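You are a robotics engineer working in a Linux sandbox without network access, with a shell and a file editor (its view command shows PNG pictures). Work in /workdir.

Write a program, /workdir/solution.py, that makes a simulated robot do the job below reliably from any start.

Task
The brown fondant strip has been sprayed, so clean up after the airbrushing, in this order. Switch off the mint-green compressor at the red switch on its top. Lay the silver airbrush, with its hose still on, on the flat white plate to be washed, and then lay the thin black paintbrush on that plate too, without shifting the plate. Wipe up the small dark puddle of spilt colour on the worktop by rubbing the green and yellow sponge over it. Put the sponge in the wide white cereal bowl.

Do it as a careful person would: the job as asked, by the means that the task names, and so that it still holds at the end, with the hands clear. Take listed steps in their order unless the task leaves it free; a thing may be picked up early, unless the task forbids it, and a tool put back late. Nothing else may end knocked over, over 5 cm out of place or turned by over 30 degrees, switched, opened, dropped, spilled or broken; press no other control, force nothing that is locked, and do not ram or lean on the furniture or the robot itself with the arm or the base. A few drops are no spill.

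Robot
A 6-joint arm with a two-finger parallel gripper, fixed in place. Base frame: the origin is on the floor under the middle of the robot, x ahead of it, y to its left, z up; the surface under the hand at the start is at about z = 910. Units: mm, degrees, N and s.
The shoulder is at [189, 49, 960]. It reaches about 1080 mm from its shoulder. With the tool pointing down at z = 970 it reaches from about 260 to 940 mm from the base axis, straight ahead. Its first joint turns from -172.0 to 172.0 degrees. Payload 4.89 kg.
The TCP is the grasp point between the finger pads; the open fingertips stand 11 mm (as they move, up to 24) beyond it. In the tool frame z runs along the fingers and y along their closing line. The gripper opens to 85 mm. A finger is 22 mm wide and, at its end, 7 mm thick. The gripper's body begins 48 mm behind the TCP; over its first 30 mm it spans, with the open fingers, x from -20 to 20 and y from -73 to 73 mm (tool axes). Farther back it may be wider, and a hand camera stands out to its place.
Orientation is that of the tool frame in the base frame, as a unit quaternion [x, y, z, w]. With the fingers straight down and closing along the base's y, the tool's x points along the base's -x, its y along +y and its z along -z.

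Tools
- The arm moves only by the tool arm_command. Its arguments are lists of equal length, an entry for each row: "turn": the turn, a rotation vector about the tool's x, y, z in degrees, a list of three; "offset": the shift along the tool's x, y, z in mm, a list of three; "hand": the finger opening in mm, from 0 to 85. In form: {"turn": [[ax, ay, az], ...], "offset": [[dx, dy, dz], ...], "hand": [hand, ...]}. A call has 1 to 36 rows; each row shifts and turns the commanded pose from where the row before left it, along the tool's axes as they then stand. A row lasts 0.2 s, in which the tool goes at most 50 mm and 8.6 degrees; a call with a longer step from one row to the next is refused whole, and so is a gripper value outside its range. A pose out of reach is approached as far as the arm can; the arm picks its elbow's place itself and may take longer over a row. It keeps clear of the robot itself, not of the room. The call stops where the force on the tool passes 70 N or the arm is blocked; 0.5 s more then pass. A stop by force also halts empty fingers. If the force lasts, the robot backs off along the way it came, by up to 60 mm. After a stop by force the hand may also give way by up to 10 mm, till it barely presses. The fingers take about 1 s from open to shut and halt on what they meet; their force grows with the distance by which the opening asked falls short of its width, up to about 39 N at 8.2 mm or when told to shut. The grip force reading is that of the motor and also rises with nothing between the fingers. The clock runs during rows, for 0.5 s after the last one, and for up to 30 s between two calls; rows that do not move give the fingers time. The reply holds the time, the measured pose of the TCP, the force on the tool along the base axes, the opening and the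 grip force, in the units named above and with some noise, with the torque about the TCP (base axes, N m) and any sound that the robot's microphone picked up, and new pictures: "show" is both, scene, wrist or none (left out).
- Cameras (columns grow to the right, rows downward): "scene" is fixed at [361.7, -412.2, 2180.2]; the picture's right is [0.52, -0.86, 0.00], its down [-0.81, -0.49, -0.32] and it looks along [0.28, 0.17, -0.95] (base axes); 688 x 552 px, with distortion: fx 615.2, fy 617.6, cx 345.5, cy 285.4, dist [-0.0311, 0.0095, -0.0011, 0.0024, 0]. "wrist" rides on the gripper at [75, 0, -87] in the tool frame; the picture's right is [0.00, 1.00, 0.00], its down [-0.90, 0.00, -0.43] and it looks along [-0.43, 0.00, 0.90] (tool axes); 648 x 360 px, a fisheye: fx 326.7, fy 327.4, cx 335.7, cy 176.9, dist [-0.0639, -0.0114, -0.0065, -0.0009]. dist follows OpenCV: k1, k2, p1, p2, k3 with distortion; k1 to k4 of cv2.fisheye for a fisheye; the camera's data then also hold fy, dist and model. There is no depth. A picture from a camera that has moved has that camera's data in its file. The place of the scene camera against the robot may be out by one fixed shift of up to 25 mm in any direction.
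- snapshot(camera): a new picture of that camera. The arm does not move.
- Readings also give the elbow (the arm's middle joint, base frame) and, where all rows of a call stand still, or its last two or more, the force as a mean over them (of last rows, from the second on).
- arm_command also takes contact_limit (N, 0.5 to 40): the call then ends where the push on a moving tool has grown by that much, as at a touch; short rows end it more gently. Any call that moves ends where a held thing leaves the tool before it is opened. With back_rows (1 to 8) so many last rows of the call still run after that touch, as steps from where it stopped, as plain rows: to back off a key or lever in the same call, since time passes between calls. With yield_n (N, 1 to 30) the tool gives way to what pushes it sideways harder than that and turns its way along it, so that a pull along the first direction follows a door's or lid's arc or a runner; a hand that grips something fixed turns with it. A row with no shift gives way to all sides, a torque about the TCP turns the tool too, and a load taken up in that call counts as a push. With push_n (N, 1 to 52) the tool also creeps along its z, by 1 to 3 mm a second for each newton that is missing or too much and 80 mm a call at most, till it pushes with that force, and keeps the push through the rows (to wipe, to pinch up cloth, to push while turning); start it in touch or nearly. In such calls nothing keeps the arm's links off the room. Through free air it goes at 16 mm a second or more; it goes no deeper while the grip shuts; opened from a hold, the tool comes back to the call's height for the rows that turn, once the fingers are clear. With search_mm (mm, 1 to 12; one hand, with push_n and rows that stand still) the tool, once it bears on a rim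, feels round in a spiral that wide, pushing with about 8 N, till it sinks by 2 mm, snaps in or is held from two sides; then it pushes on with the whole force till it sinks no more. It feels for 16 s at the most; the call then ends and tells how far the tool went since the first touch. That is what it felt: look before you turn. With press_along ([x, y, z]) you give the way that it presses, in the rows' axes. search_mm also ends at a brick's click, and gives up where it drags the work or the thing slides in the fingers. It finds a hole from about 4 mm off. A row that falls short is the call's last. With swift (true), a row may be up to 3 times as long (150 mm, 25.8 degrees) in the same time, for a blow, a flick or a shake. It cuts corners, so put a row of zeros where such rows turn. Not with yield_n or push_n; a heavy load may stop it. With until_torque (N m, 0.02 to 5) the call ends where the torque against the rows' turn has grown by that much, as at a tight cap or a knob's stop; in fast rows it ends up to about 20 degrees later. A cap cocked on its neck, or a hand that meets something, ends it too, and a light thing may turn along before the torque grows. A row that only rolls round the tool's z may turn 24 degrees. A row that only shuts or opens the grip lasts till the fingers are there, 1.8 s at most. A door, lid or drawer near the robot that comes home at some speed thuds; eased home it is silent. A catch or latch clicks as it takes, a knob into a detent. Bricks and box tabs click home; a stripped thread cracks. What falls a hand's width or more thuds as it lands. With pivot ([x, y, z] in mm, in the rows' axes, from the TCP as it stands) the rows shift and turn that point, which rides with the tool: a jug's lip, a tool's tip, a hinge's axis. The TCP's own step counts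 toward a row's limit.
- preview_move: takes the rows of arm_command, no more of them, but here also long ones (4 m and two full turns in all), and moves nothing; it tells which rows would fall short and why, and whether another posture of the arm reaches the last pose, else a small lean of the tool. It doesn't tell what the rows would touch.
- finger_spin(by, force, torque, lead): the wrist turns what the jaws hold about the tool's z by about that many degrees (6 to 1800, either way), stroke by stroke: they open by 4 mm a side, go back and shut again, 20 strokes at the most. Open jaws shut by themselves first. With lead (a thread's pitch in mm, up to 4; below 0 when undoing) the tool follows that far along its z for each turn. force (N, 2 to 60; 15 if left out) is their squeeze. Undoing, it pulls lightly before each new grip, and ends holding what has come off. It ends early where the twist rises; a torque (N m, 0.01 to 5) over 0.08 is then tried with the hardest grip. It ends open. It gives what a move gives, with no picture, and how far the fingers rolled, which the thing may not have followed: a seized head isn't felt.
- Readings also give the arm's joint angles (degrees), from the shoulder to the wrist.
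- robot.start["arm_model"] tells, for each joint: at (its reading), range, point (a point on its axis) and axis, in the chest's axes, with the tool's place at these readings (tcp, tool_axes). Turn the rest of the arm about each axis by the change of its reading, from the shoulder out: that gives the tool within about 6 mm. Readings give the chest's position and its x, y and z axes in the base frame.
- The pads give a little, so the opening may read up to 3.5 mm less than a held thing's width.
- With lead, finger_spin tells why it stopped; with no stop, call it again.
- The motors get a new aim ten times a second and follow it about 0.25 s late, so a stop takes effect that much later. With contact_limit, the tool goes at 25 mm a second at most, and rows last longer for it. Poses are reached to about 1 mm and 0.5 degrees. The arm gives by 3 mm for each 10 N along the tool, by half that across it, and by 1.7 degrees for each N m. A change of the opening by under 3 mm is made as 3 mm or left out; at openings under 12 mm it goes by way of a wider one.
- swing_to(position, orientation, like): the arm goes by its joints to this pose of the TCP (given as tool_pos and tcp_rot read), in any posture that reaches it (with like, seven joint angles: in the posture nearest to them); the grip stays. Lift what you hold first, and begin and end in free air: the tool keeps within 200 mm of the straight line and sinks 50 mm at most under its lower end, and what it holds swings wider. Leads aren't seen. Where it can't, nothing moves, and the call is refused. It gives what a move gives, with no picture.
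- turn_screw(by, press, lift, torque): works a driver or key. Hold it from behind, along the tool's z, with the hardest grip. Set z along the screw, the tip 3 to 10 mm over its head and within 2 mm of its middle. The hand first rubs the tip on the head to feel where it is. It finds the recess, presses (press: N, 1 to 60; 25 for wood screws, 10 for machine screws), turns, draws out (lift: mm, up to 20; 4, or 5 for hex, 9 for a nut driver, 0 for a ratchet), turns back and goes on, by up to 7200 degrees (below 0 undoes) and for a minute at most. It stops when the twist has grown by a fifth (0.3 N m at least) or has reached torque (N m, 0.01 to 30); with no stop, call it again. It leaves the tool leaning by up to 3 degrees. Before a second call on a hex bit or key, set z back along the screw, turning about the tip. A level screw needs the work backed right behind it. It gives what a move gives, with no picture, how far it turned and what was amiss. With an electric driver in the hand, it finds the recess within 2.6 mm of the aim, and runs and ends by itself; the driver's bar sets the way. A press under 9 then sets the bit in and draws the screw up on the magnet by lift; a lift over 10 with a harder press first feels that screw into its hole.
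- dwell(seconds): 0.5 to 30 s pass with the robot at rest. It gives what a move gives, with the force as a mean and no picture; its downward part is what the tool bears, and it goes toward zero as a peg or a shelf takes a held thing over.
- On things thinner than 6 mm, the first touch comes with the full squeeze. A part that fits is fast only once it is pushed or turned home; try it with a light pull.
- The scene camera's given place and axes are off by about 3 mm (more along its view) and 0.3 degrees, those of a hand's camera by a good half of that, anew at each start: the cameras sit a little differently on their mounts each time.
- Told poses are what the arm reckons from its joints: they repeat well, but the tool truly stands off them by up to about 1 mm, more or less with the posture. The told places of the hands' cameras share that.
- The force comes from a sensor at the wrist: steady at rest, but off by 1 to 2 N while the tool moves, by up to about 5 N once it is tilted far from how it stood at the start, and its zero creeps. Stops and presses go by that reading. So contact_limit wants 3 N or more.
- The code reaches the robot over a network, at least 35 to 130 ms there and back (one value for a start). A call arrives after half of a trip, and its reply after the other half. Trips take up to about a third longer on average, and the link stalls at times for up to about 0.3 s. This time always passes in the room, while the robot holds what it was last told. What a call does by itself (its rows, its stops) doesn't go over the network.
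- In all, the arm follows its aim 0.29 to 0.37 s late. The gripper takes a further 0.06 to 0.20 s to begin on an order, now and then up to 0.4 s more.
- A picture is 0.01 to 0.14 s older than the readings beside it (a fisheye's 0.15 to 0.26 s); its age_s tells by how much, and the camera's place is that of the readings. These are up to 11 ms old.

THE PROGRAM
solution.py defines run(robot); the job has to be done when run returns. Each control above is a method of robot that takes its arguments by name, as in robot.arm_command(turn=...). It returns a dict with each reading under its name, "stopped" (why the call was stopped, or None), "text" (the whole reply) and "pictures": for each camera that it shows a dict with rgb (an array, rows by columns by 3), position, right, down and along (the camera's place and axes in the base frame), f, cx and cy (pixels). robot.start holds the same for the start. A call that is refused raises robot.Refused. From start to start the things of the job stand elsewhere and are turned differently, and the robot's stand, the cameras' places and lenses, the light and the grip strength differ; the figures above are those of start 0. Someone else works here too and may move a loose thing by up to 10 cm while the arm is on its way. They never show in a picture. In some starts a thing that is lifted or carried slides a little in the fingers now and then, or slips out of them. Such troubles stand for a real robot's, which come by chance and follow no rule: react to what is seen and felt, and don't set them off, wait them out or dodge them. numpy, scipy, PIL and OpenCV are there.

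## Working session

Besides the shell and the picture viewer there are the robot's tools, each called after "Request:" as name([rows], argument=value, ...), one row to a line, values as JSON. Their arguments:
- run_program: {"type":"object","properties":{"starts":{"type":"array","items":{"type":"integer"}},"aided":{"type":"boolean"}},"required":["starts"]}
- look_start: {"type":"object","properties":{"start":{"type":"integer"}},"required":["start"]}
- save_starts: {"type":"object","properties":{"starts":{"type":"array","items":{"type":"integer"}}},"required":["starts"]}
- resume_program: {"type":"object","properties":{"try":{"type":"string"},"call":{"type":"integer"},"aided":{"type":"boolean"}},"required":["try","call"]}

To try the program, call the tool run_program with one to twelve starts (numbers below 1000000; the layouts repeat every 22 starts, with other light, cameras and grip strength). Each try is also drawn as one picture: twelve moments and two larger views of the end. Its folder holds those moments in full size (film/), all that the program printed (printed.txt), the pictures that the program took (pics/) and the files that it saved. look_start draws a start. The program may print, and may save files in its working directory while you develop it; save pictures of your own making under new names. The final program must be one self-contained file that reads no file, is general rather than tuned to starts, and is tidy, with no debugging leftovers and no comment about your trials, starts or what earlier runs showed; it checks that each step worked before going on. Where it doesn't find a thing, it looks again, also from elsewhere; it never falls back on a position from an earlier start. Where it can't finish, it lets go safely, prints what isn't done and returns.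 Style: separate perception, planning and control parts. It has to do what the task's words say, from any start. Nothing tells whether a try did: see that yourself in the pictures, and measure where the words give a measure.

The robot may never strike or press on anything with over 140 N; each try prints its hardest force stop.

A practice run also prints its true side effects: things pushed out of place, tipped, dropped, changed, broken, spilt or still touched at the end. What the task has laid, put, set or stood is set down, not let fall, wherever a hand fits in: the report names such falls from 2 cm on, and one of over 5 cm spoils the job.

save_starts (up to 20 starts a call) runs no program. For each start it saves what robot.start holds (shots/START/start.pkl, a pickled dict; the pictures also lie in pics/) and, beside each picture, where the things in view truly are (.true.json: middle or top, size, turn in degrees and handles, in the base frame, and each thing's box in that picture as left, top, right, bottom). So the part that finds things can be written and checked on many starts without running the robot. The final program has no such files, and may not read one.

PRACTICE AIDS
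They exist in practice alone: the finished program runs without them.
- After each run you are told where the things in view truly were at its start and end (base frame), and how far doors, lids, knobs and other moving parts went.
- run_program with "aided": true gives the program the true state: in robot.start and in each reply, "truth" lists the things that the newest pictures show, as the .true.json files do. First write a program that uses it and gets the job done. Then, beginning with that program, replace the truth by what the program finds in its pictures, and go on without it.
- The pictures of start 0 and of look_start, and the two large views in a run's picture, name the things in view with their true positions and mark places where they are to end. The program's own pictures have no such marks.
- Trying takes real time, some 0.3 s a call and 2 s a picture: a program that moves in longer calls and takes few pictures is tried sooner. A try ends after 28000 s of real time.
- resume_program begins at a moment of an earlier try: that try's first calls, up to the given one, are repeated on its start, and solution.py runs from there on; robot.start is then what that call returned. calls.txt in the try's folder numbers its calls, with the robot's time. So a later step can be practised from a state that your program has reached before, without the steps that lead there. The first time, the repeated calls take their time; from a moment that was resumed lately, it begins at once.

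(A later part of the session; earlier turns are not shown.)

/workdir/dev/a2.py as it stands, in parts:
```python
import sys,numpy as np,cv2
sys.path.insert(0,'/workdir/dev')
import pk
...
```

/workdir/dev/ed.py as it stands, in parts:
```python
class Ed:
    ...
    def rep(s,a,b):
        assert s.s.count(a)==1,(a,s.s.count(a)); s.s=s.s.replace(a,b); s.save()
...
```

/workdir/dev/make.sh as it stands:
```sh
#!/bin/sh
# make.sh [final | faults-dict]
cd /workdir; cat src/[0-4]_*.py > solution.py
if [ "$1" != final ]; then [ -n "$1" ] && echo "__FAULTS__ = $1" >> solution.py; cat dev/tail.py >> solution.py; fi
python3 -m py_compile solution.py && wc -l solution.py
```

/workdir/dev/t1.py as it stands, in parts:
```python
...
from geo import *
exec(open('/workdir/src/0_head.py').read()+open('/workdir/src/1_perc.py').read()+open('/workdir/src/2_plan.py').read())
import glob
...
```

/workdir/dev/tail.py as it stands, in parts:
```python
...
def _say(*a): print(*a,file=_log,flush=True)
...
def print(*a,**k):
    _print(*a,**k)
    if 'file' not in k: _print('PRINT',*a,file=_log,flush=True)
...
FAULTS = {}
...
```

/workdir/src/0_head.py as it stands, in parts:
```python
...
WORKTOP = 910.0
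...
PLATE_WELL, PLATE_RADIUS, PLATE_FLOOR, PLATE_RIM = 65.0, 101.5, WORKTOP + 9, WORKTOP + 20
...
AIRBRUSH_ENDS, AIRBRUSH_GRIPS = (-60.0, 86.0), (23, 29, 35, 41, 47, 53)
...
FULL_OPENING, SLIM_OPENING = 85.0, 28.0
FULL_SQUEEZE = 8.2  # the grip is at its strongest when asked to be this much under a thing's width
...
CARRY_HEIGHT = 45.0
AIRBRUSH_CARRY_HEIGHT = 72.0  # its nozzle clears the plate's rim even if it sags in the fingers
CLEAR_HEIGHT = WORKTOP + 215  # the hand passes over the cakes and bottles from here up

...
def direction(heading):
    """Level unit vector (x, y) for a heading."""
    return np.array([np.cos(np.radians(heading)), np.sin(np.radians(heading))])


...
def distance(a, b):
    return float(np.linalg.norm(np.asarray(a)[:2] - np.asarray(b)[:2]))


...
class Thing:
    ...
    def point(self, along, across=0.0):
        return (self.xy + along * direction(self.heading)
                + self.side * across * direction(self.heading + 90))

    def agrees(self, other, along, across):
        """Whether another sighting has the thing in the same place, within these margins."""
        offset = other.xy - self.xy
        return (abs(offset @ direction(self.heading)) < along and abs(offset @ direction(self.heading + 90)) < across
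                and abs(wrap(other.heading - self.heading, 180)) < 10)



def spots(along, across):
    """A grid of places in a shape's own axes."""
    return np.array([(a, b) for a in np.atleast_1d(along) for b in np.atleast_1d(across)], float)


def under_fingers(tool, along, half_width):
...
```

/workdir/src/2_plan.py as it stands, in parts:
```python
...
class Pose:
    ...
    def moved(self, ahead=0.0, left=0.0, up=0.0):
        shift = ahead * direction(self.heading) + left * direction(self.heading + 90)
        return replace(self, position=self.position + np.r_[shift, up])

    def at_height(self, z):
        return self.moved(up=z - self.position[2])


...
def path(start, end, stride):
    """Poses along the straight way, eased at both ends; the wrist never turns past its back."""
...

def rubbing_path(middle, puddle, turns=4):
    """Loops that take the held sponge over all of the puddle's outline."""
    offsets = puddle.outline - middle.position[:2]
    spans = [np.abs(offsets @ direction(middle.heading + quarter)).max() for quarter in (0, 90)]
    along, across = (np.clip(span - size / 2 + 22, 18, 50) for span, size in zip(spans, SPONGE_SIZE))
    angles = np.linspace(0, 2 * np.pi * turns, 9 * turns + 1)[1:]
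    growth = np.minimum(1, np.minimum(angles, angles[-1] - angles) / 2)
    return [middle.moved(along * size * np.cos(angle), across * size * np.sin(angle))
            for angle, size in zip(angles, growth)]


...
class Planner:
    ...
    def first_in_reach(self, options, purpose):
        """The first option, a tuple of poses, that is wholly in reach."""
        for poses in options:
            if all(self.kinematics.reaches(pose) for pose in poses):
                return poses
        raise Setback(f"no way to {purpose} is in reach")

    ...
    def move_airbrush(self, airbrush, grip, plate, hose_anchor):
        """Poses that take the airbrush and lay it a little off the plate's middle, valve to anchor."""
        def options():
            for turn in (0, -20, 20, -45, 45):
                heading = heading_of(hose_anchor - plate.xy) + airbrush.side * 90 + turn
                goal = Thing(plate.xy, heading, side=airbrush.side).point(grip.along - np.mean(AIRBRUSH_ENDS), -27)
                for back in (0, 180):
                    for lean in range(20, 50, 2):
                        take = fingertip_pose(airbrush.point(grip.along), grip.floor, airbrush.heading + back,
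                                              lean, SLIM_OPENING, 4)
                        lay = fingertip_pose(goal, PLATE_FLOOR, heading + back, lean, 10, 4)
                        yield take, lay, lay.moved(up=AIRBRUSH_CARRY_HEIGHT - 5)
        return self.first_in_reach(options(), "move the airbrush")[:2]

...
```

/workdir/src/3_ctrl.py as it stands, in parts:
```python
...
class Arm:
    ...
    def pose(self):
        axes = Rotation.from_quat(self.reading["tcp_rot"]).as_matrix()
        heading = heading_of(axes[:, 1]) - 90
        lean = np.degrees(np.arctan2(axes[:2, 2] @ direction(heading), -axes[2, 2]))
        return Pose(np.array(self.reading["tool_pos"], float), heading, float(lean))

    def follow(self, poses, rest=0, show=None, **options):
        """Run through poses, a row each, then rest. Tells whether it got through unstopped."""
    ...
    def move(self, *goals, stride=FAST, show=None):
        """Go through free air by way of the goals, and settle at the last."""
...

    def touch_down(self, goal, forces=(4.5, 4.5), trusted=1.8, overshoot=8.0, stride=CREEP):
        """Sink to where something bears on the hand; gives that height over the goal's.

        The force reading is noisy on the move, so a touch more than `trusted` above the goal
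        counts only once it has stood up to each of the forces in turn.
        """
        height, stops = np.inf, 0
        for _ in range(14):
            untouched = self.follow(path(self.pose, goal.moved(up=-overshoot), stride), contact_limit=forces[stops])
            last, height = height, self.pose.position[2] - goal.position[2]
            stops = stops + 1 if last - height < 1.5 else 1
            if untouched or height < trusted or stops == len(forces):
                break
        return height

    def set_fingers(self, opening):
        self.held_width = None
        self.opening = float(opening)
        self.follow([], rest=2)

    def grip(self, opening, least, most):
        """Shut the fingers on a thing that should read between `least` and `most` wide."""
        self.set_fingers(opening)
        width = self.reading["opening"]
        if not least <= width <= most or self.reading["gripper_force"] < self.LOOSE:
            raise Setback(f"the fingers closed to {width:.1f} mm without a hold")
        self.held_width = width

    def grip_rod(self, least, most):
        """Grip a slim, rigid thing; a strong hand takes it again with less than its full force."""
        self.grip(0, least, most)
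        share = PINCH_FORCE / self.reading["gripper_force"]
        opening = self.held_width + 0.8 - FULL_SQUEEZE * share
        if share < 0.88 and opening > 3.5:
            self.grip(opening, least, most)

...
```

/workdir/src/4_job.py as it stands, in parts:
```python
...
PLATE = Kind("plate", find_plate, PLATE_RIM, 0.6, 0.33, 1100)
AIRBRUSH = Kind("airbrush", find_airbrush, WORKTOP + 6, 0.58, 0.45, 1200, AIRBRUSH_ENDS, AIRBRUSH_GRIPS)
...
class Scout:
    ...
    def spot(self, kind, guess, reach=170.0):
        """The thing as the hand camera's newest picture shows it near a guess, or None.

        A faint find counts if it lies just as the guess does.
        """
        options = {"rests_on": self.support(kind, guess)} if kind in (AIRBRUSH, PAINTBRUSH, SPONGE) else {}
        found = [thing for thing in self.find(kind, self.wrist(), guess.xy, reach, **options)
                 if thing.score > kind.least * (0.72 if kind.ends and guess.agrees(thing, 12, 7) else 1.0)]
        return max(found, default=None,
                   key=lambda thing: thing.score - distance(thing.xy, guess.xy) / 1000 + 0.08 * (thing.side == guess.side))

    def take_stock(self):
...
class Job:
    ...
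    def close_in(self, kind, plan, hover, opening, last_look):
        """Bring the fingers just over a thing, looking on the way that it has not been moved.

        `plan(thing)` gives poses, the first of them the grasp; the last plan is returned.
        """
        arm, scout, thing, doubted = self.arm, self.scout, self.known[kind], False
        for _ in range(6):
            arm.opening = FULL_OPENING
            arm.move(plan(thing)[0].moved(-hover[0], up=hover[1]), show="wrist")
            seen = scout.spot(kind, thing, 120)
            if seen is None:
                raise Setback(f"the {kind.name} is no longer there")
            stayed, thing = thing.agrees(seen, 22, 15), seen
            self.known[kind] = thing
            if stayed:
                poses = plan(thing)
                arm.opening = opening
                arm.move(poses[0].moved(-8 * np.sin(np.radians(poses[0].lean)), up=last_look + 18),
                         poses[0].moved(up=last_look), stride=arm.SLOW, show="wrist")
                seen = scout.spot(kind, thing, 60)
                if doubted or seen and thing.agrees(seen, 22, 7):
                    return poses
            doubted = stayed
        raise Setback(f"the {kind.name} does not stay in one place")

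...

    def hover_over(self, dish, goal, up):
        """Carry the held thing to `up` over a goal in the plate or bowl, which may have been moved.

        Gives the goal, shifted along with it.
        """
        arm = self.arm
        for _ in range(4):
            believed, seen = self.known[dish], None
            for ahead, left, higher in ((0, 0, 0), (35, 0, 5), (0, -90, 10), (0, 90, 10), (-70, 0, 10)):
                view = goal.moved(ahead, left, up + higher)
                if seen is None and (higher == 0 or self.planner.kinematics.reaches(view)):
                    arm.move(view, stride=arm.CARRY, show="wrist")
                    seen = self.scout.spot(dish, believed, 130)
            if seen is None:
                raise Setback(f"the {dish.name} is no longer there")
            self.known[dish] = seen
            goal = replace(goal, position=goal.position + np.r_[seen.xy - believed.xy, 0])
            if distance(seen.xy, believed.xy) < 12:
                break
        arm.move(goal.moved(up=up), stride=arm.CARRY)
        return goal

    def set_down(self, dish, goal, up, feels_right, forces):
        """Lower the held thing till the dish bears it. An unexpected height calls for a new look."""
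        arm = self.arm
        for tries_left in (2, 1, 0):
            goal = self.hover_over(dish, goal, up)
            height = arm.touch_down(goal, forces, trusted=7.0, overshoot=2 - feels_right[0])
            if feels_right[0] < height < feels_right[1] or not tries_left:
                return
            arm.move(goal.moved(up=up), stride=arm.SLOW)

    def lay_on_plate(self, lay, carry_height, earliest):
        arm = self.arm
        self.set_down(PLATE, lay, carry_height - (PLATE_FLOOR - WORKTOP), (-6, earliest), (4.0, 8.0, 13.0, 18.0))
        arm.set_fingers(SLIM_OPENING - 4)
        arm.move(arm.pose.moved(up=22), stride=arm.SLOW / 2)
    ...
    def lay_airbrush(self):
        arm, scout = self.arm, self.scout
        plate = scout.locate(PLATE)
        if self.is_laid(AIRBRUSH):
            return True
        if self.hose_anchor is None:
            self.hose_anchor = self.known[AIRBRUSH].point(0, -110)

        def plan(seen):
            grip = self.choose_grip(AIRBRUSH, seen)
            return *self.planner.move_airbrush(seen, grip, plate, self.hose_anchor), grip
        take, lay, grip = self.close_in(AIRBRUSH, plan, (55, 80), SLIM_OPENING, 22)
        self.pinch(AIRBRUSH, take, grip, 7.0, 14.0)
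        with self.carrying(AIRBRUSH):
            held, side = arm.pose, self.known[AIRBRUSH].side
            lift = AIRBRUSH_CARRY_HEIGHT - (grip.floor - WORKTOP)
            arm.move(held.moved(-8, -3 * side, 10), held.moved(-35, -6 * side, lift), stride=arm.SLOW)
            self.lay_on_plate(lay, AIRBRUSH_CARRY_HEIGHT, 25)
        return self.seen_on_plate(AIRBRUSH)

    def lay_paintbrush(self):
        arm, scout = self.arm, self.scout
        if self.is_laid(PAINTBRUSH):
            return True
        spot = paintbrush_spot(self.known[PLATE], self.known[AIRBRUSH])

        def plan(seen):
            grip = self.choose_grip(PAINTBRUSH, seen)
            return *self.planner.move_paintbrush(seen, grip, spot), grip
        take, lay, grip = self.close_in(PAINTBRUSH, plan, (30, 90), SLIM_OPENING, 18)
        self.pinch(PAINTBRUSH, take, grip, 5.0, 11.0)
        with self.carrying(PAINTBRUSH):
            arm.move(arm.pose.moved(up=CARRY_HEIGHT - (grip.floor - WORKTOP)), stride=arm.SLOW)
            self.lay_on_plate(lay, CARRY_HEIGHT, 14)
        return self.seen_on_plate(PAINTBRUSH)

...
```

View /workdir/view/a.png

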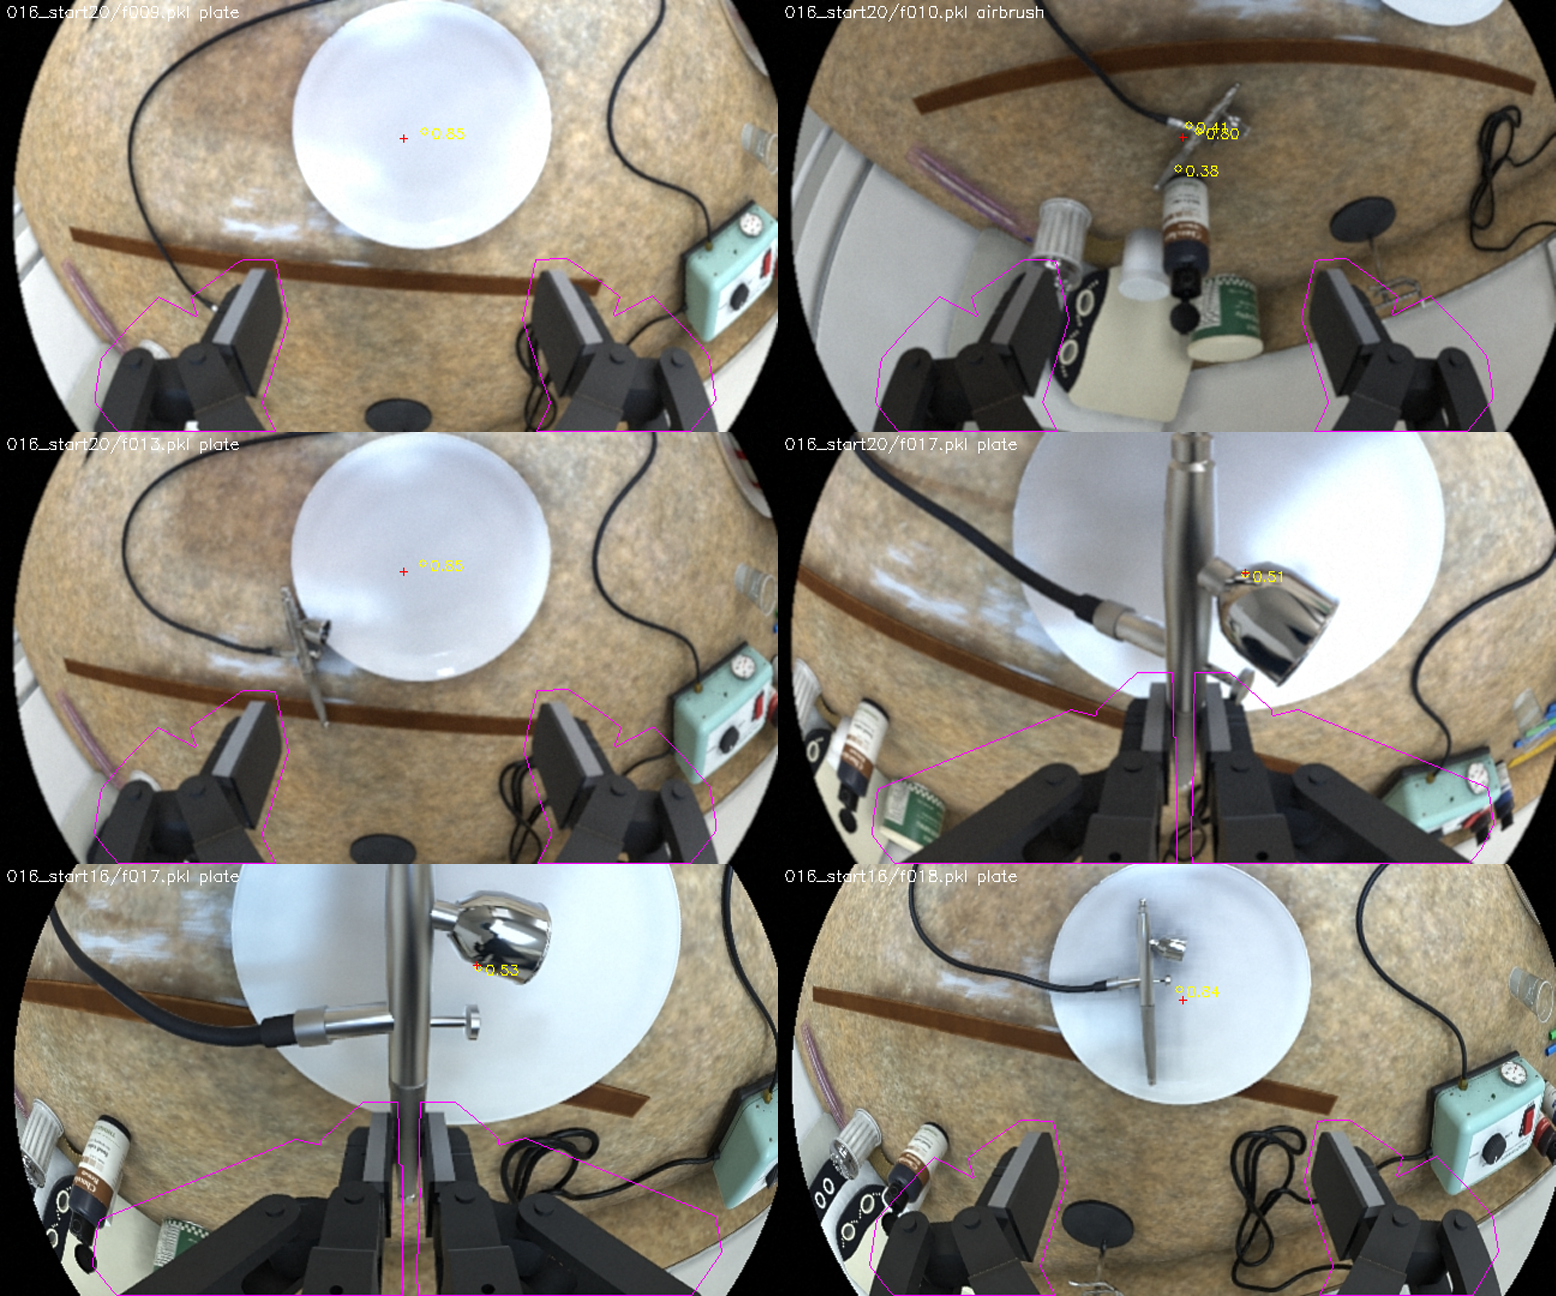

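```bash
cd /workdir; cat > dev/sag.py <<'E'
import re,sys,glob
for d in sorted(sum((glob.glob(g) for g in sys.argv[1:]),[])):
    try: L=open(d+'/log.txt').read().split('\n')
    except: continue
    cur=None; out=[]
    for l in L:
        m=re.match(r'([\d.]+) cmd  \[([^\]]*)\] lean (-?\d+) .* open ([\d.]+) ([\d.]+)',l)
        if m:
            if 9.6<float(m[4])<13 and float(m[5])>5: cur=[int(m[3]),float(m[5]),[],[]]; 
            elif cur: out.append(cur); cur=None
        m=re.match(r'\s+TRUTH [\d.]+ airbrush \[([^\]]*)\] \S+ (\S+) tcp \[([^\]]*)\]',l)
        if m and cur: cur[2].append((round(float(m[1].split()[2])-float(m[3].split(',')[2])),m[2]))
        m=re.match(r'\s+TRUTH [\d.]+ side plate \[([^\]]*)\]',l)
        if m and cur: cur[3].append('PLATE')
    print(d[5:],' | '.join(f'lean{c[0]} {c[1]:.0f}N '+' '.join(f'{a}/{b}' for a,b in c[2])+' '+' '.join(c[3]) for c in out))
E
python3 dev/sag.py 'runs/00[6-9]_*' 'runs/01*'
```

```text
006_start0 lean44 38N -19/87 -20/87 -22/85 -19/89 
007_start1 lean40 31N -20/87 -22/85 -25/82 -21/89 
007_start2 lean24 35N -21/87 -19/94 -20/94 -20/90 
007_start3 lean24 23N -21/86 -22/89 -23/89 -23/89 -23/92 -26/82 -26/83 -26/82 -26/86 -24/85 -18/84 
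007_start4 lean24 25N -20/87 -19/92 -22/88 -20/89 
007_start5 lean24 45N -21/87 -21/87 -21/87 -20/87 -19/95 -19/90 -19/89 
007_start6 lean26 27N -25/89 -26/84 -25/87 -20/88 
011_start10 lean42 29N -19/95 -21/88 -25/90 -20/90 
011_start5 lean26 45N -20/87 -23/86 -25/87 -24/86 -46/91 
011_start6 lean26 27N -22/87 -24/84 -25/84 -22/89 
011_start7 lean40 27N -18/87 -18/87 -18/90 
011_start8 lean26 31N -22/87 -65/87  | lean20 31N -20/87 -51/77 
011_start9 lean26 36N -21/90 -24/80 -21/95 -27/69 -22/84 -22/86 -13/120 -10/122 -55/92 
013_start5 lean26 25N -21/87 -22/88 -24/88 -20/89 
013_start8 lean26 18N -46/87  | lean24 18N -22/87 -21/89 -23/89 
013_start9 lean26 21N -21/87 -20/90 -23/89 
014_start11 lean42 20N -20/87 -19/87 -45/95  | lean20 20N -23/95 -25/92 -23/90 
014_start12 lean31 23N -23/89 -23/88 -56/75 
014_start13 lean42 22N -25/85 -26/83 -57/76 PLATE | lean20 22N -14/76 -22/67 -24/65 -16/85 
014_start14 lean26 22N -21/86 -22/87 -56/77  | lean20 22N -12/75 -12/75 -21/65 -16/80 -22/90 
014_start15 lean26 20N -20/87 -19/95 -58/75  | lean20 20N -15/75 -18/68 -16/70 -16/85 
014_start16 lean27 26N -21/87 -21/86 -60/77  | lean20 26N -15/77 -13/84 -18/88 -18/88 PLATE
016_start12 lean32 23N -21/87 -20/87 -84/77  | lean20 19N -18/76 -21/63 -26/51 -27/59 -22/86 
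016_start14 lean26 21N -21/93 -24/86 -71/88  | lean20 21N -19/89 -19/89 -19/91 -19/89 
016_start16 lean26 26N -21/87 -26/82 -74/95  | lean20 26N -24/90 -23/90 -30/85 -21/88 PLATE
016_start17 lean26 20N -20/89 -23/87 -74/90  | lean20 21N -26/78 -26/76 -21/88 
016_start19 lean42 24N -20/87 -23/88 -73/95  | lean20 25N -43/84 -43/83 -24/88 PLATE
016_start20 lean48 20N -19/87 -33/80 -82/75 PLATE | lean20 20N -12/75 -18/57 -19/59 -14/77 -18/89 PLATE
```

```bash
cd /workdir; cat > /tmp/e.py <<'E'
import sys; sys.path.insert(0,'/workdir/dev')
from ed import Ed
h=Ed('0_head.py')
h.rep('''AIRBRUSH_CARRY_HEIGHT = 72.0  # its nozzle clears the plate's rim even if it sags in the fingers
''','''MOST_SAG = 0.82  # sine of the angle by which the airbrush may come to hang nose-down in the fingers
''')
h.rep('''< 10)



def spots''','''< 10)


def spots''')
p=Ed('2_plan.py')
p.rep('''def rubbing_path(''','''def arc_over(goal, up, pivot):
    """The pose `up` over a goal, on the circle round the point `pivot` ahead of it.

    If the tip of a held rod hangs down and lands there first, it stays put as the hand sinks.
    """
    rise = np.clip(up, 0, MOST_SAG * abs(pivot))
    return goal.moved(pivot - np.sign(pivot) * np.sqrt(pivot ** 2 - rise ** 2), up=up)


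def carry_height(pivot):
    """How high over the worktop a rod is carried whose tip, `pivot` from the grip, may sag."""
    return max(CARRY_HEIGHT, PLATE_RIM - WORKTOP + MOST_SAG * abs(pivot))


def rubbing_path(''')
p.rep('''        """Poses that take the airbrush and lay it a little off the plate's middle, valve to anchor."""
        def options():''','''        """Poses that take the airbrush and lay it a little off the plate's middle, valve to anchor.

        Also gives how far ahead of the fingers its nozzle then is.
        """
        def nozzle(take):
            return (airbrush.point(AIRBRUSH_ENDS[0]) - airbrush.point(grip.along)) @ direction(take.heading)

        def options():''')
p.rep('''                        yield take, lay, lay.moved(up=AIRBRUSH_CARRY_HEIGHT - 5)
        return self.first_in_reach(options(), "move the airbrush")[:2]''','''                        yield take, lay, arc_over(lay, carry_height(nozzle(take)), nozzle(take))
        take, lay, _ = self.first_in_reach(options(), "move the airbrush")
        return take, lay, nozzle(take)''')
c=Ed('3_ctrl.py')
c.rep('''overshoot=8.0, stride=CREEP):''','''overshoot=8.0, stride=CREEP, pivot=0.0):''')
c.rep('''            untouched = self.follow(path(self.pose, goal.moved(up=-overshoot), stride), contact_limit=forces[stops])
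''','''            plumb = path(goal.at_height(self.pose.position[2]), goal.moved(up=-overshoot), stride)
            way = [arc_over(goal, pose.position[2] - goal.position[2], pivot) for pose in plumb]
            untouched = self.follow(way, contact_limit=forces[stops])
''')
c.rep('''        self.set_fingers(opening)
        width = self.reading["opening"]
        if not least''','''        self.set_fingers(opening)
        for _ in range(4):
            before = self.reading["opening"]
            self.follow([], rest=1)
            width = self.reading["opening"]
            if before - width < 1.0:
                break
        if not least''')
c.rep('''opening = self.held_width + 0.8 - FULL_SQUEEZE * share''','''opening = self.held_width - 0.2 - FULL_SQUEEZE * share''')
j=Ed('4_job.py')
j.rep('''        return max(found, default=None,
                   key=lambda thing: thing.score - distance(thing.xy, guess.xy) / 1000 + 0.08 * (thing.side == guess.side))
''','''        return max(found, default=None, key=lambda thing: thing.score - distance(thing.xy, guess.xy) / 1000
                   + 0.08 * (thing.side == guess.side) + 0.1 * guess.agrees(thing, 22, 15))
''')
j.rep('''        for _ in range(6):
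            arm.opening = FULL_OPENING
            arm.move(plan(thing)[0]''','''        for lengthwise in (22, 22, 35, 50, 50, 50):  # a rod's ends show less surely than its line
            arm.opening = FULL_OPENING
            arm.move(plan(thing)[0]''')
j.rep('thing.agrees(seen, 22, 15), seen','thing.agrees(seen, lengthwise, 15), seen')
j.rep('thing.agrees(seen, 22, 7):','thing.agrees(seen, lengthwise, 7):')
j.rep('''    def hover_over(self, dish, goal, up):''','''    def hover_over(self, dish, goal, up, pivot):''')
j.rep('''view = goal.moved(ahead, left, up + higher)''','''view = arc_over(goal, up, pivot).moved(ahead, left, higher)''')
j.rep('''        arm.move(goal.moved(up=up), stride=arm.CARRY)
        return goal''','''        arm.move(arc_over(goal, up, pivot), stride=arm.CARRY)
        return goal''')
j.rep('''feels_right, forces):''','''feels_right, forces, pivot=0.0):''')
j.rep('''            goal = self.hover_over(dish, goal, up)
            height = arm.touch_down(goal, forces, trusted=7.0, overshoot=2 - feels_right[0])''','''            goal = self.hover_over(dish, goal, up, pivot)
            height = arm.touch_down(goal, forces, trusted=7.0, overshoot=2 - feels_right[0], pivot=pivot)''')
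j.rep('''            arm.move(goal.moved(up=up), stride=arm.SLOW)

    def lay_on_plate(self, lay, carry_height, earliest):
        arm = self.arm
        self.set_down(PLATE, lay, carry_height - (PLATE_FLOOR - WORKTOP), (-6, earliest), (4.0, 8.0, 13.0, 18.0))
''','''            arm.move(arm.pose.at_height(goal.position[2] + up), stride=arm.SLOW)

    def lay_on_plate(self, lay, earliest, pivot=0.0):
        arm, up = self.arm, carry_height(pivot) - (PLATE_FLOOR - WORKTOP)
        self.set_down(PLATE, lay, up, (-6, earliest), (4.0, 8.0, 13.0, 18.0), pivot)
''')
j.rep('''take, lay, grip = self.close_in(AIRBRUSH''','''take, lay, nozzle, grip = self.close_in(AIRBRUSH''')
j.rep('''lift = AIRBRUSH_CARRY_HEIGHT - (grip.floor - WORKTOP)''','''lift = carry_height(nozzle) - (grip.floor - WORKTOP)''')
j.rep('''self.lay_on_plate(lay, AIRBRUSH_CARRY_HEIGHT, 25)''','''self.lay_on_plate(lay, 25, nozzle)''')
j.rep('''self.lay_on_plate(lay, CARRY_HEIGHT, 14)''','''self.lay_on_plate(lay, 14)''')
E
python3 /tmp/e.py && sh dev/make.sh; grep -n "AIRBRUSH_CARRY" src/*.py; python3 - <<'E'
import re
s=open('/workdir/dev/tail.py').read()
if 'RUBFAULT' not in s:
    s+='''
_rp=rubbing_path
def rubbing_path(middle,puddle,*a,**k):
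    r=_rp(middle,puddle,*a,**k); todo=FAULTS.get('rub')
    if todo:
        f=todo.pop(0); _say('   RUBFAULT',f); r=[middle.moved(f[0]*np.sin(i/2),f[1]*min(1,i/3)) for i in range(f[2])]
    return r
'''
    open('/workdir/dev/tail.py','w').write(s)
E
sh dev/make.sh "{'rub':[(6,22,12)]}"
```

```text
1510 solution.py
1518 solution.py
```

Request:
run_program(starts=[20,19,0,1,2,3], aided=true)

```text
start 20: the program ran to its end; ended at 182 s after 61 calls; force stops 0; side effects: sponge was laid on the spill, not wiped over it; picture: runs/017_start20/film.png
truly, at the start (base frame, mm): compressor switch middle [1051.0, -56.0, 996.0], turned to 24.0 degrees (shut 0.0, open 24.0); airbrush middle [841.0, -673.0, 916.0], turned -81.0 degrees; side plate middle [758.0, -385.0, 920.0], turned -29.0 degrees; fine paintbrush middle [441.0, -553.0, 914.0], turned -70.0 degrees; sponge middle [523.0, -214.0, 926.0]; small bowl top [448.0, 73.0, 918.0], turned 82.0 degrees; cereal bowl middle [448.0, 73.0, 944.0], turned 82.0 degrees; striped cake middle [745.0, 120.0, 991.0], turned -90.0 degrees
truly, at the end (base frame, mm): compressor switch middle [1051.0, -56.0, 996.0], turned to -0.0 degrees (shut 0.0, open 24.0); airbrush middle [751.0, -420.0, 927.0], turned -17.0 degrees; side plate middle [758.0, -385.0, 920.0], turned -29.0 degrees; fine paintbrush middle [761.0, -363.0, 927.0], turned -3.0 degrees; sponge middle [448.0, 73.0, 950.0]; small bowl top [448.0, 73.0, 918.0], turned 82.0 degrees; cereal bowl middle [448.0, 73.0, 944.0], turned 82.0 degrees; striped cake middle [745.0, 120.0, 991.0], turned -90.0 degrees
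truly, parts that move: compressor switch turns from 0 (shut) to 24 (open) degrees: 24 at the start, -0 to 24 on the way, -0 at the end; pressure dial turns from 0 (shut) to 180 (open) degrees: 90 at the start, 90 to 90 on the way, 90 at the end; red colour flip lid turns from 0 (shut) to 165 (open) degrees: -0 at the start, -0 to -0 on the way, -0 at the end; blue colour flip lid turns from 0 (shut) to 165 (open) degrees: -0 at the start, -0 to -0 on the way, -0 at the end; brown colour flip lid turns from 0 (shut) to 165 (open) degrees: 104 at the start, 104 to 104 on the way, 104 at the end; airbrush trigger slides from 0 (shut) to 4 (open) mm: -0 at the start, -0 to -0 on the way, -0 at the end; stock cupboard drawer slides from 0 (shut) to 475 (open) mm: 0 at the start, 0 to 0 on the way, 0 at the end; top tool unit drawer slides from 0 (shut) to 475 (open) mm: 0 at the start, 0 to 0 on the way, 0 at the end
All done.

start 19: the program ran to its end; ended at 181 s after 61 calls; force stops 0; side effects: sponge was laid on the spill, not wiped over it; picture: runs/017_start19/film.png
truly, at the start (base frame, mm): compressor switch middle [783.0, 704.0, 996.0], turned to 24.0 degrees (shut 0.0, open 24.0); airbrush middle [1070.0, 119.0, 916.0], turned -36.0 degrees; side plate middle [798.0, 276.0, 920.0], turned 21.0 degrees; fine paintbrush middle [835.0, -88.0, 914.0], turned -10.0 degrees; sponge middle [386.0, 276.0, 926.0]; small bowl top [261.0, 424.0, 918.0], turned -7.0 degrees; cereal bowl middle [261.0, 424.0, 944.0], turned -7.0 degrees
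truly, at the end (base frame, mm): compressor switch middle [782.0, 703.0, 996.0], turned to -0.0 degrees (shut 0.0, open 24.0); airbrush middle [817.0, 245.0, 926.0], turned 27.0 degrees; side plate middle [798.0, 276.0, 920.0], turned 21.0 degrees; fine paintbrush middle [783.0, 291.0, 927.0], turned 42.0 degrees; sponge middle [261.0, 424.0, 950.0]; small bowl top [261.0, 424.0, 918.0], turned -7.0 degrees; cereal bowl middle [261.0, 424.0, 944.0], turned -7.0 degrees; striped cake middle [442.0, 612.0, 991.0], turned -45.0 degrees
truly, parts that move: compressor switch turns from 0 (shut) to 24 (open) degrees: 24 at the start, -0 to 24 on the way, -0 at the end; pressure dial turns from 0 (shut) to 180 (open) degrees: 90 at the start, 90 to 90 on the way, 90 at the end; red colour flip lid turns from 0 (shut) to 165 (open) degrees: -0 at the start, -0 to -0 on the way, -0 at the end; blue colour flip lid turns from 0 (shut) to 165 (open) degrees: -0 at the start, -0 to -0 on the way, -0 at the end; brown colour flip lid turns from 0 (shut) to 165 (open) degrees: 104 at the start, 104 to 104 on the way, 104 at the end; airbrush trigger slides from 0 (shut) to 4 (open) mm: -0 at the start, -0 to -0 on the way, -0 at the end; stock cupboard drawer slides from 0 (shut) to 475 (open) mm: 0 at the start, 0 to 0 on the way, 0 at the end; top tool unit drawer slides from 0 (shut) to 475 (open) mm: 0 at the start, 0 to 0 on the way, 0 at the end
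All done.

start 0: the program ran to its end; ended at 181 s after 61 calls; force stops 0; side effects: sponge was laid on the spill, not wiped over it; picture: runs/017_start0/film.png
truly, at the start (base frame, mm): compressor switch middle [1051.0, -56.0, 996.0], turned to 24.0 degrees (shut 0.0, open 24.0); airbrush middle [841.0, -672.0, 916.0], turned -81.0 degrees; side plate middle [719.0, -374.0, 920.0], turned -178.0 degrees; fine paintbrush middle [497.0, -529.0, 914.0], turned 117.0 degrees; sponge middle [482.0, -230.0, 926.0]; small bowl top [435.0, 133.0, 918.0], turned -33.0 degrees
truly, at the end (base frame, mm): compressor switch middle [1051.0, -56.0, 996.0], turned to -0.0 degrees (shut 0.0, open 24.0); airbrush middle [710.0, -411.0, 925.0], turned -10.0 degrees; side plate middle [717.0, -376.0, 920.0], turned -180.0 degrees; fine paintbrush middle [716.0, -353.0, 927.0], turned -175.0 degrees; sponge middle [434.0, 133.0, 950.0]; small bowl top [435.0, 133.0, 918.0], turned -33.0 degrees; cereal bowl middle [435.0, 133.0, 944.0], turned -33.0 degrees; striped cake middle [745.0, 120.0, 991.0], turned -90.0 degrees
truly, parts that move: compressor switch turns from 0 (shut) to 24 (open) degrees: 24 at the start, -0 to 24 on the way, -0 at the end; pressure dial turns from 0 (shut) to 180 (open) degrees: 90 at the start, 90 to 90 on the way, 90 at the end; red colour flip lid turns from 0 (shut) to 165 (open) degrees: -0 at the start, -0 to -0 on the way, -0 at the end; blue colour flip lid turns from 0 (shut) to 165 (open) degrees: -0 at the start, -0 to -0 on the way, -0 at the end; brown colour flip lid turns from 0 (shut) to 165 (open) degrees: 104 at the start, 104 to 104 on the way, 104 at the end; airbrush trigger slides from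 0 (shut) to 4 (open) mm: -0 at the start, -0 to -0 on the way, -0 at the end; stock cupboard drawer slides from 0 (shut) to 475 (open) mm: 0 at the start, 0 to 0 on the way, 0 at the end; top tool unit drawer slides from 0 (shut) to 475 (open) mm: 0 at the start, 0 to 0 on the way, 0 at the end
All done.

start 1: the program ran to its end; ended at 176 s after 59 calls; force stops 0; side effects: sponge was laid on the spill, not wiped over it; picture: runs/017_start1/film.png
truly, at the start (base frame, mm): compressor switch middle [783.0, 704.0, 996.0], turned to 24.0 degrees (shut 0.0, open 24.0); airbrush middle [1070.0, 120.0, 916.0], turned -36.0 degrees; side plate middle [831.0, 259.0, 920.0], turned -66.0 degrees; fine paintbrush middle [731.0, 13.0, 914.0], turned -90.0 degrees; sponge middle [513.0, 243.0, 926.0]; small bowl top [326.0, 397.0, 918.0], turned 29.0 degrees; cereal bowl middle [326.0, 397.0, 944.0], turned 29.0 degrees
truly, at the end (base frame, mm): compressor switch middle [782.0, 704.0, 996.0], turned to -0.0 degrees (shut 0.0, open 24.0); airbrush middle [847.0, 226.0, 926.0], turned 25.0 degrees; side plate middle [831.0, 259.0, 920.0], turned -66.0 degrees; fine paintbrush middle [817.0, 274.0, 927.0], turned 40.0 degrees; sponge middle [326.0, 397.0, 951.0]; small bowl top [326.0, 397.0, 918.0], turned 29.0 degrees; cereal bowl middle [326.0, 397.0, 944.0], turned 29.0 degrees; striped cake middle [442.0, 612.0, 991.0], turned -45.0 degrees
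truly, parts that move: compressor switch turns from 0 (shut) to 24 (open) degrees: 24 at the start, -0 to 24 on the way, -0 at the end; pressure dial turns from 0 (shut) to 180 (open) degrees: 90 at the start, 90 to 90 on the way, 90 at the end; red colour flip lid turns from 0 (shut) to 165 (open) degrees: -0 at the start, -0 to -0 on the way, -0 at the end; blue colour flip lid turns from 0 (shut) to 165 (open) degrees: -0 at the start, -0 to -0 on the way, -0 at the end; brown colour flip lid turns from 0 (shut) to 165 (open) degrees: 104 at the start, 104 to 104 on the way, 104 at the end; airbrush trigger slides from 0 (shut) to 4 (open) mm: -0 at the start, -0 to -0 on the way, -0 at the end; turntable plate turns from 0 (shut) to 360 (open) degrees: 0 at the start, 0 to 0 on the way, 0 at the end; top tool unit drawer slides from 0 (shut) to 475 (open) mm: 0 at the start, 0 to 0 on the way, 0 at the end
All done.

start 2: the program ran to its end; ended at 177 s after 61 calls; force stops 0; side effects: sponge was laid on the spill, not wiped over it; picture: runs/017_start2/film.png
truly, at the start (base frame, mm): compressor switch middle [1051.0, 44.0, 996.0], turned to 24.0 degrees (shut 0.0, open 24.0); airbrush middle [841.0, -573.0, 916.0], turned -81.0 degrees; side plate middle [749.0, -290.0, 920.0], turned -109.0 degrees; fine paintbrush middle [435.0, -601.0, 914.0], turned -85.0 degrees; sponge middle [403.0, -50.0, 926.0]; small bowl top [437.0, 122.0, 918.0], turned -24.0 degrees; cereal bowl middle [437.0, 122.0, 944.0], turned -24.0 degrees; striped cake middle [745.0, 220.0, 991.0], turned -90.0 degrees
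truly, at the end (base frame, mm): compressor switch middle [1051.0, 44.0, 996.0], turned to -0.0 degrees (shut 0.0, open 24.0); airbrush middle [743.0, -326.0, 927.0], turned -16.0 degrees; side plate middle [749.0, -290.0, 920.0], turned -109.0 degrees; fine paintbrush middle [751.0, -270.0, 927.0], turned -1.0 degrees; sponge middle [438.0, 122.0, 950.0]; small bowl top [437.0, 122.0, 918.0], turned -24.0 degrees; cereal bowl middle [437.0, 122.0, 944.0], turned -24.0 degrees; striped cake middle [745.0, 220.0, 991.0], turned -90.0 degrees
truly, parts that move: compressor switch turns from 0 (shut) to 24 (open) degrees: 24 at the start, -0 to 24 on the way, -0 at the end; pressure dial turns from 0 (shut) to 180 (open) degrees: 90 at the start, 90 to 90 on the way, 90 at the end; red colour flip lid turns from 0 (shut) to 165 (open) degrees: -0 at the start, -0 to -0 on the way, -0 at the end; blue colour flip lid turns from 0 (shut) to 165 (open) degrees: -0 at the start, -0 to -0 on the way, -0 at the end; brown colour flip lid turns from 0 (shut) to 165 (open) degrees: 104 at the start, 104 to 104 on the way, 104 at the end; airbrush trigger slides from 0 (shut) to 4 (open) mm: -0 at the start, -0 to -0 on the way, -0 at the end; stock cupboard drawer slides from 0 (shut) to 475 (open) mm: 0 at the start, 0 to 0 on the way, 0 at the end; top tool unit drawer slides from 0 (shut) to 475 (open) mm: 0 at the start, 0 to 0 on the way, 0 at the end
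All done.

start 3: the program ran to its end; ended at 208 s after 71 calls; force stops 0; side effects: sponge was laid on the spill, not wiped over it; picture: runs/017_start3/film.png
truly, at the start (base frame, mm): compressor switch middle [1051.0, 44.0, 996.0], turned to 24.0 degrees (shut 0.0, open 24.0); airbrush middle [841.0, -573.0, 916.0], turned -81.0 degrees; side plate middle [749.0, -305.0, 920.0], turned -116.0 degrees; fine paintbrush middle [378.0, -360.0, 914.0], turned 77.0 degrees; sponge middle [449.0, -109.0, 926.0]; small bowl top [425.0, 51.0, 918.0], turned -22.0 degrees; cereal bowl middle [425.0, 51.0, 944.0], turned -22.0 degrees
truly, at the end (base frame, mm): compressor switch middle [1051.0, 44.0, 996.0], turned to -0.0 degrees (shut 0.0, open 24.0); airbrush middle [744.0, -340.0, 927.0], turned -16.0 degrees; side plate middle [749.0, -305.0, 920.0], turned -116.0 degrees; fine paintbrush middle [747.0, -284.0, 927.0], turned 178.0 degrees; sponge middle [425.0, 51.0, 950.0]; small bowl top [425.0, 51.0, 918.0], turned -22.0 degrees; cereal bowl middle [425.0, 51.0, 944.0], turned -22.0 degrees; striped cake middle [745.0, 220.0, 991.0], turned -90.0 degrees
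truly, parts that move: compressor switch turns from 0 (shut) to 24 (open) degrees: 24 at the start, -0 to 24 on the way, -0 at the end; pressure dial turns from 0 (shut) to 180 (open) degrees: 90 at the start, 90 to 90 on the way, 90 at the end; red colour flip lid turns from 0 (shut) to 165 (open) degrees: -0 at the start, -0 to -0 on the way, -0 at the end; blue colour flip lid turns from 0 (shut) to 165 (open) degrees: -0 at the start, -0 to -0 on the way, -0 at the end; brown colour flip lid turns from 0 (shut) to 165 (open) degrees: 104 at the start, 104 to 104 on the way, 104 at the end; airbrush trigger slides from 0 (shut) to 4 (open) mm: -0 at the start, -0 to -0 on the way, -0 at the end; stock cupboard drawer slides from 0 (shut) to 475 (open) mm: 0 at the start, 0 to 0 on the way, 0 at the end; top tool unit drawer slides from 0 (shut) to 475 (open) mm: 0 at the start, 0 to 0 on the way, 0 at the end
lay_airbrush: it slipped out of the fingers
All done.
```

```bash
cd /workdir; python3 dev/sag.py 'runs/017*'; F=""; for s in 20 19 0 1; do d=runs/017_start$s; grep -E "puddle|RUBF" $d/log.txt | cut -c1-160 | tail -4; a=$(grep "find puddle W" $d/log.txt | grep -v least_area | tail -1 | sed 's/.*#\([0-9]*\) .*/\1/'); b=$(grep "least_area" $d/log.txt | tail -1 | sed 's/.*#\([0-9]*\) .*/\1/'); F="$F $d/f$(printf %03d $a).pkl $d/f$(printf %03d $b).pkl"; done; python3 dev/pk.py view/a.png 2 1.1 $F
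```

```text
017_start0 lean46 25N -19/88 -29/81 -31/79 -30/79 -8/89 -16/93 PLATE
017_start1 lean42 31N -20/87 -20/87 -18/90 
017_start19 lean42 25N -20/87 -20/87 -23/88 -20/89 
017_start2 lean26 21N -21/90 -22/88 -20/90 
017_start20 lean46 24N -20/86 -19/91 -26/86 -20/90 
017_start3 lean26 23N -58/87  | lean22 23N -21/87 -22/87 -16/90 
0.0 #5 find puddle S  [([459, -365], 90, 1.0), ([652, -387], 75, 0.47)] 
122.6 #22 find puddle W  [([460, -352], 101, 0.68)] 
   RUBFAULT (6, 22, 12)
155.4 #27 find puddle W {'least_area': 120} [] 
0.0 #5 find puddle S  [([586, 89], 180, 1.0)] 
120.9 #22 find puddle W  [([572, 76], 143, 0.72)] 
   RUBFAULT (6, 22, 12)
157.1 #29 find puddle W {'least_area': 120} [] 
0.0 #5 find puddle S  [([467, -361], 63, 0.89)] 
122.1 #22 find puddle W  [([458, -352], 90, 0.59)] 
   RUBFAULT (6, 22, 12)
154.7 #27 find puddle W {'least_area': 120} [] 
0.0 #5 find puddle S  [([553, 83], 144, 1.0), ([737, 326], 52, 0.42)] 
119.3 #22 find puddle W  [([575, 77], 154, 0.95)] 
   RUBFAULT (6, 22, 12)
152.5 #27 find puddle W {'least_area': 120} [] 
```

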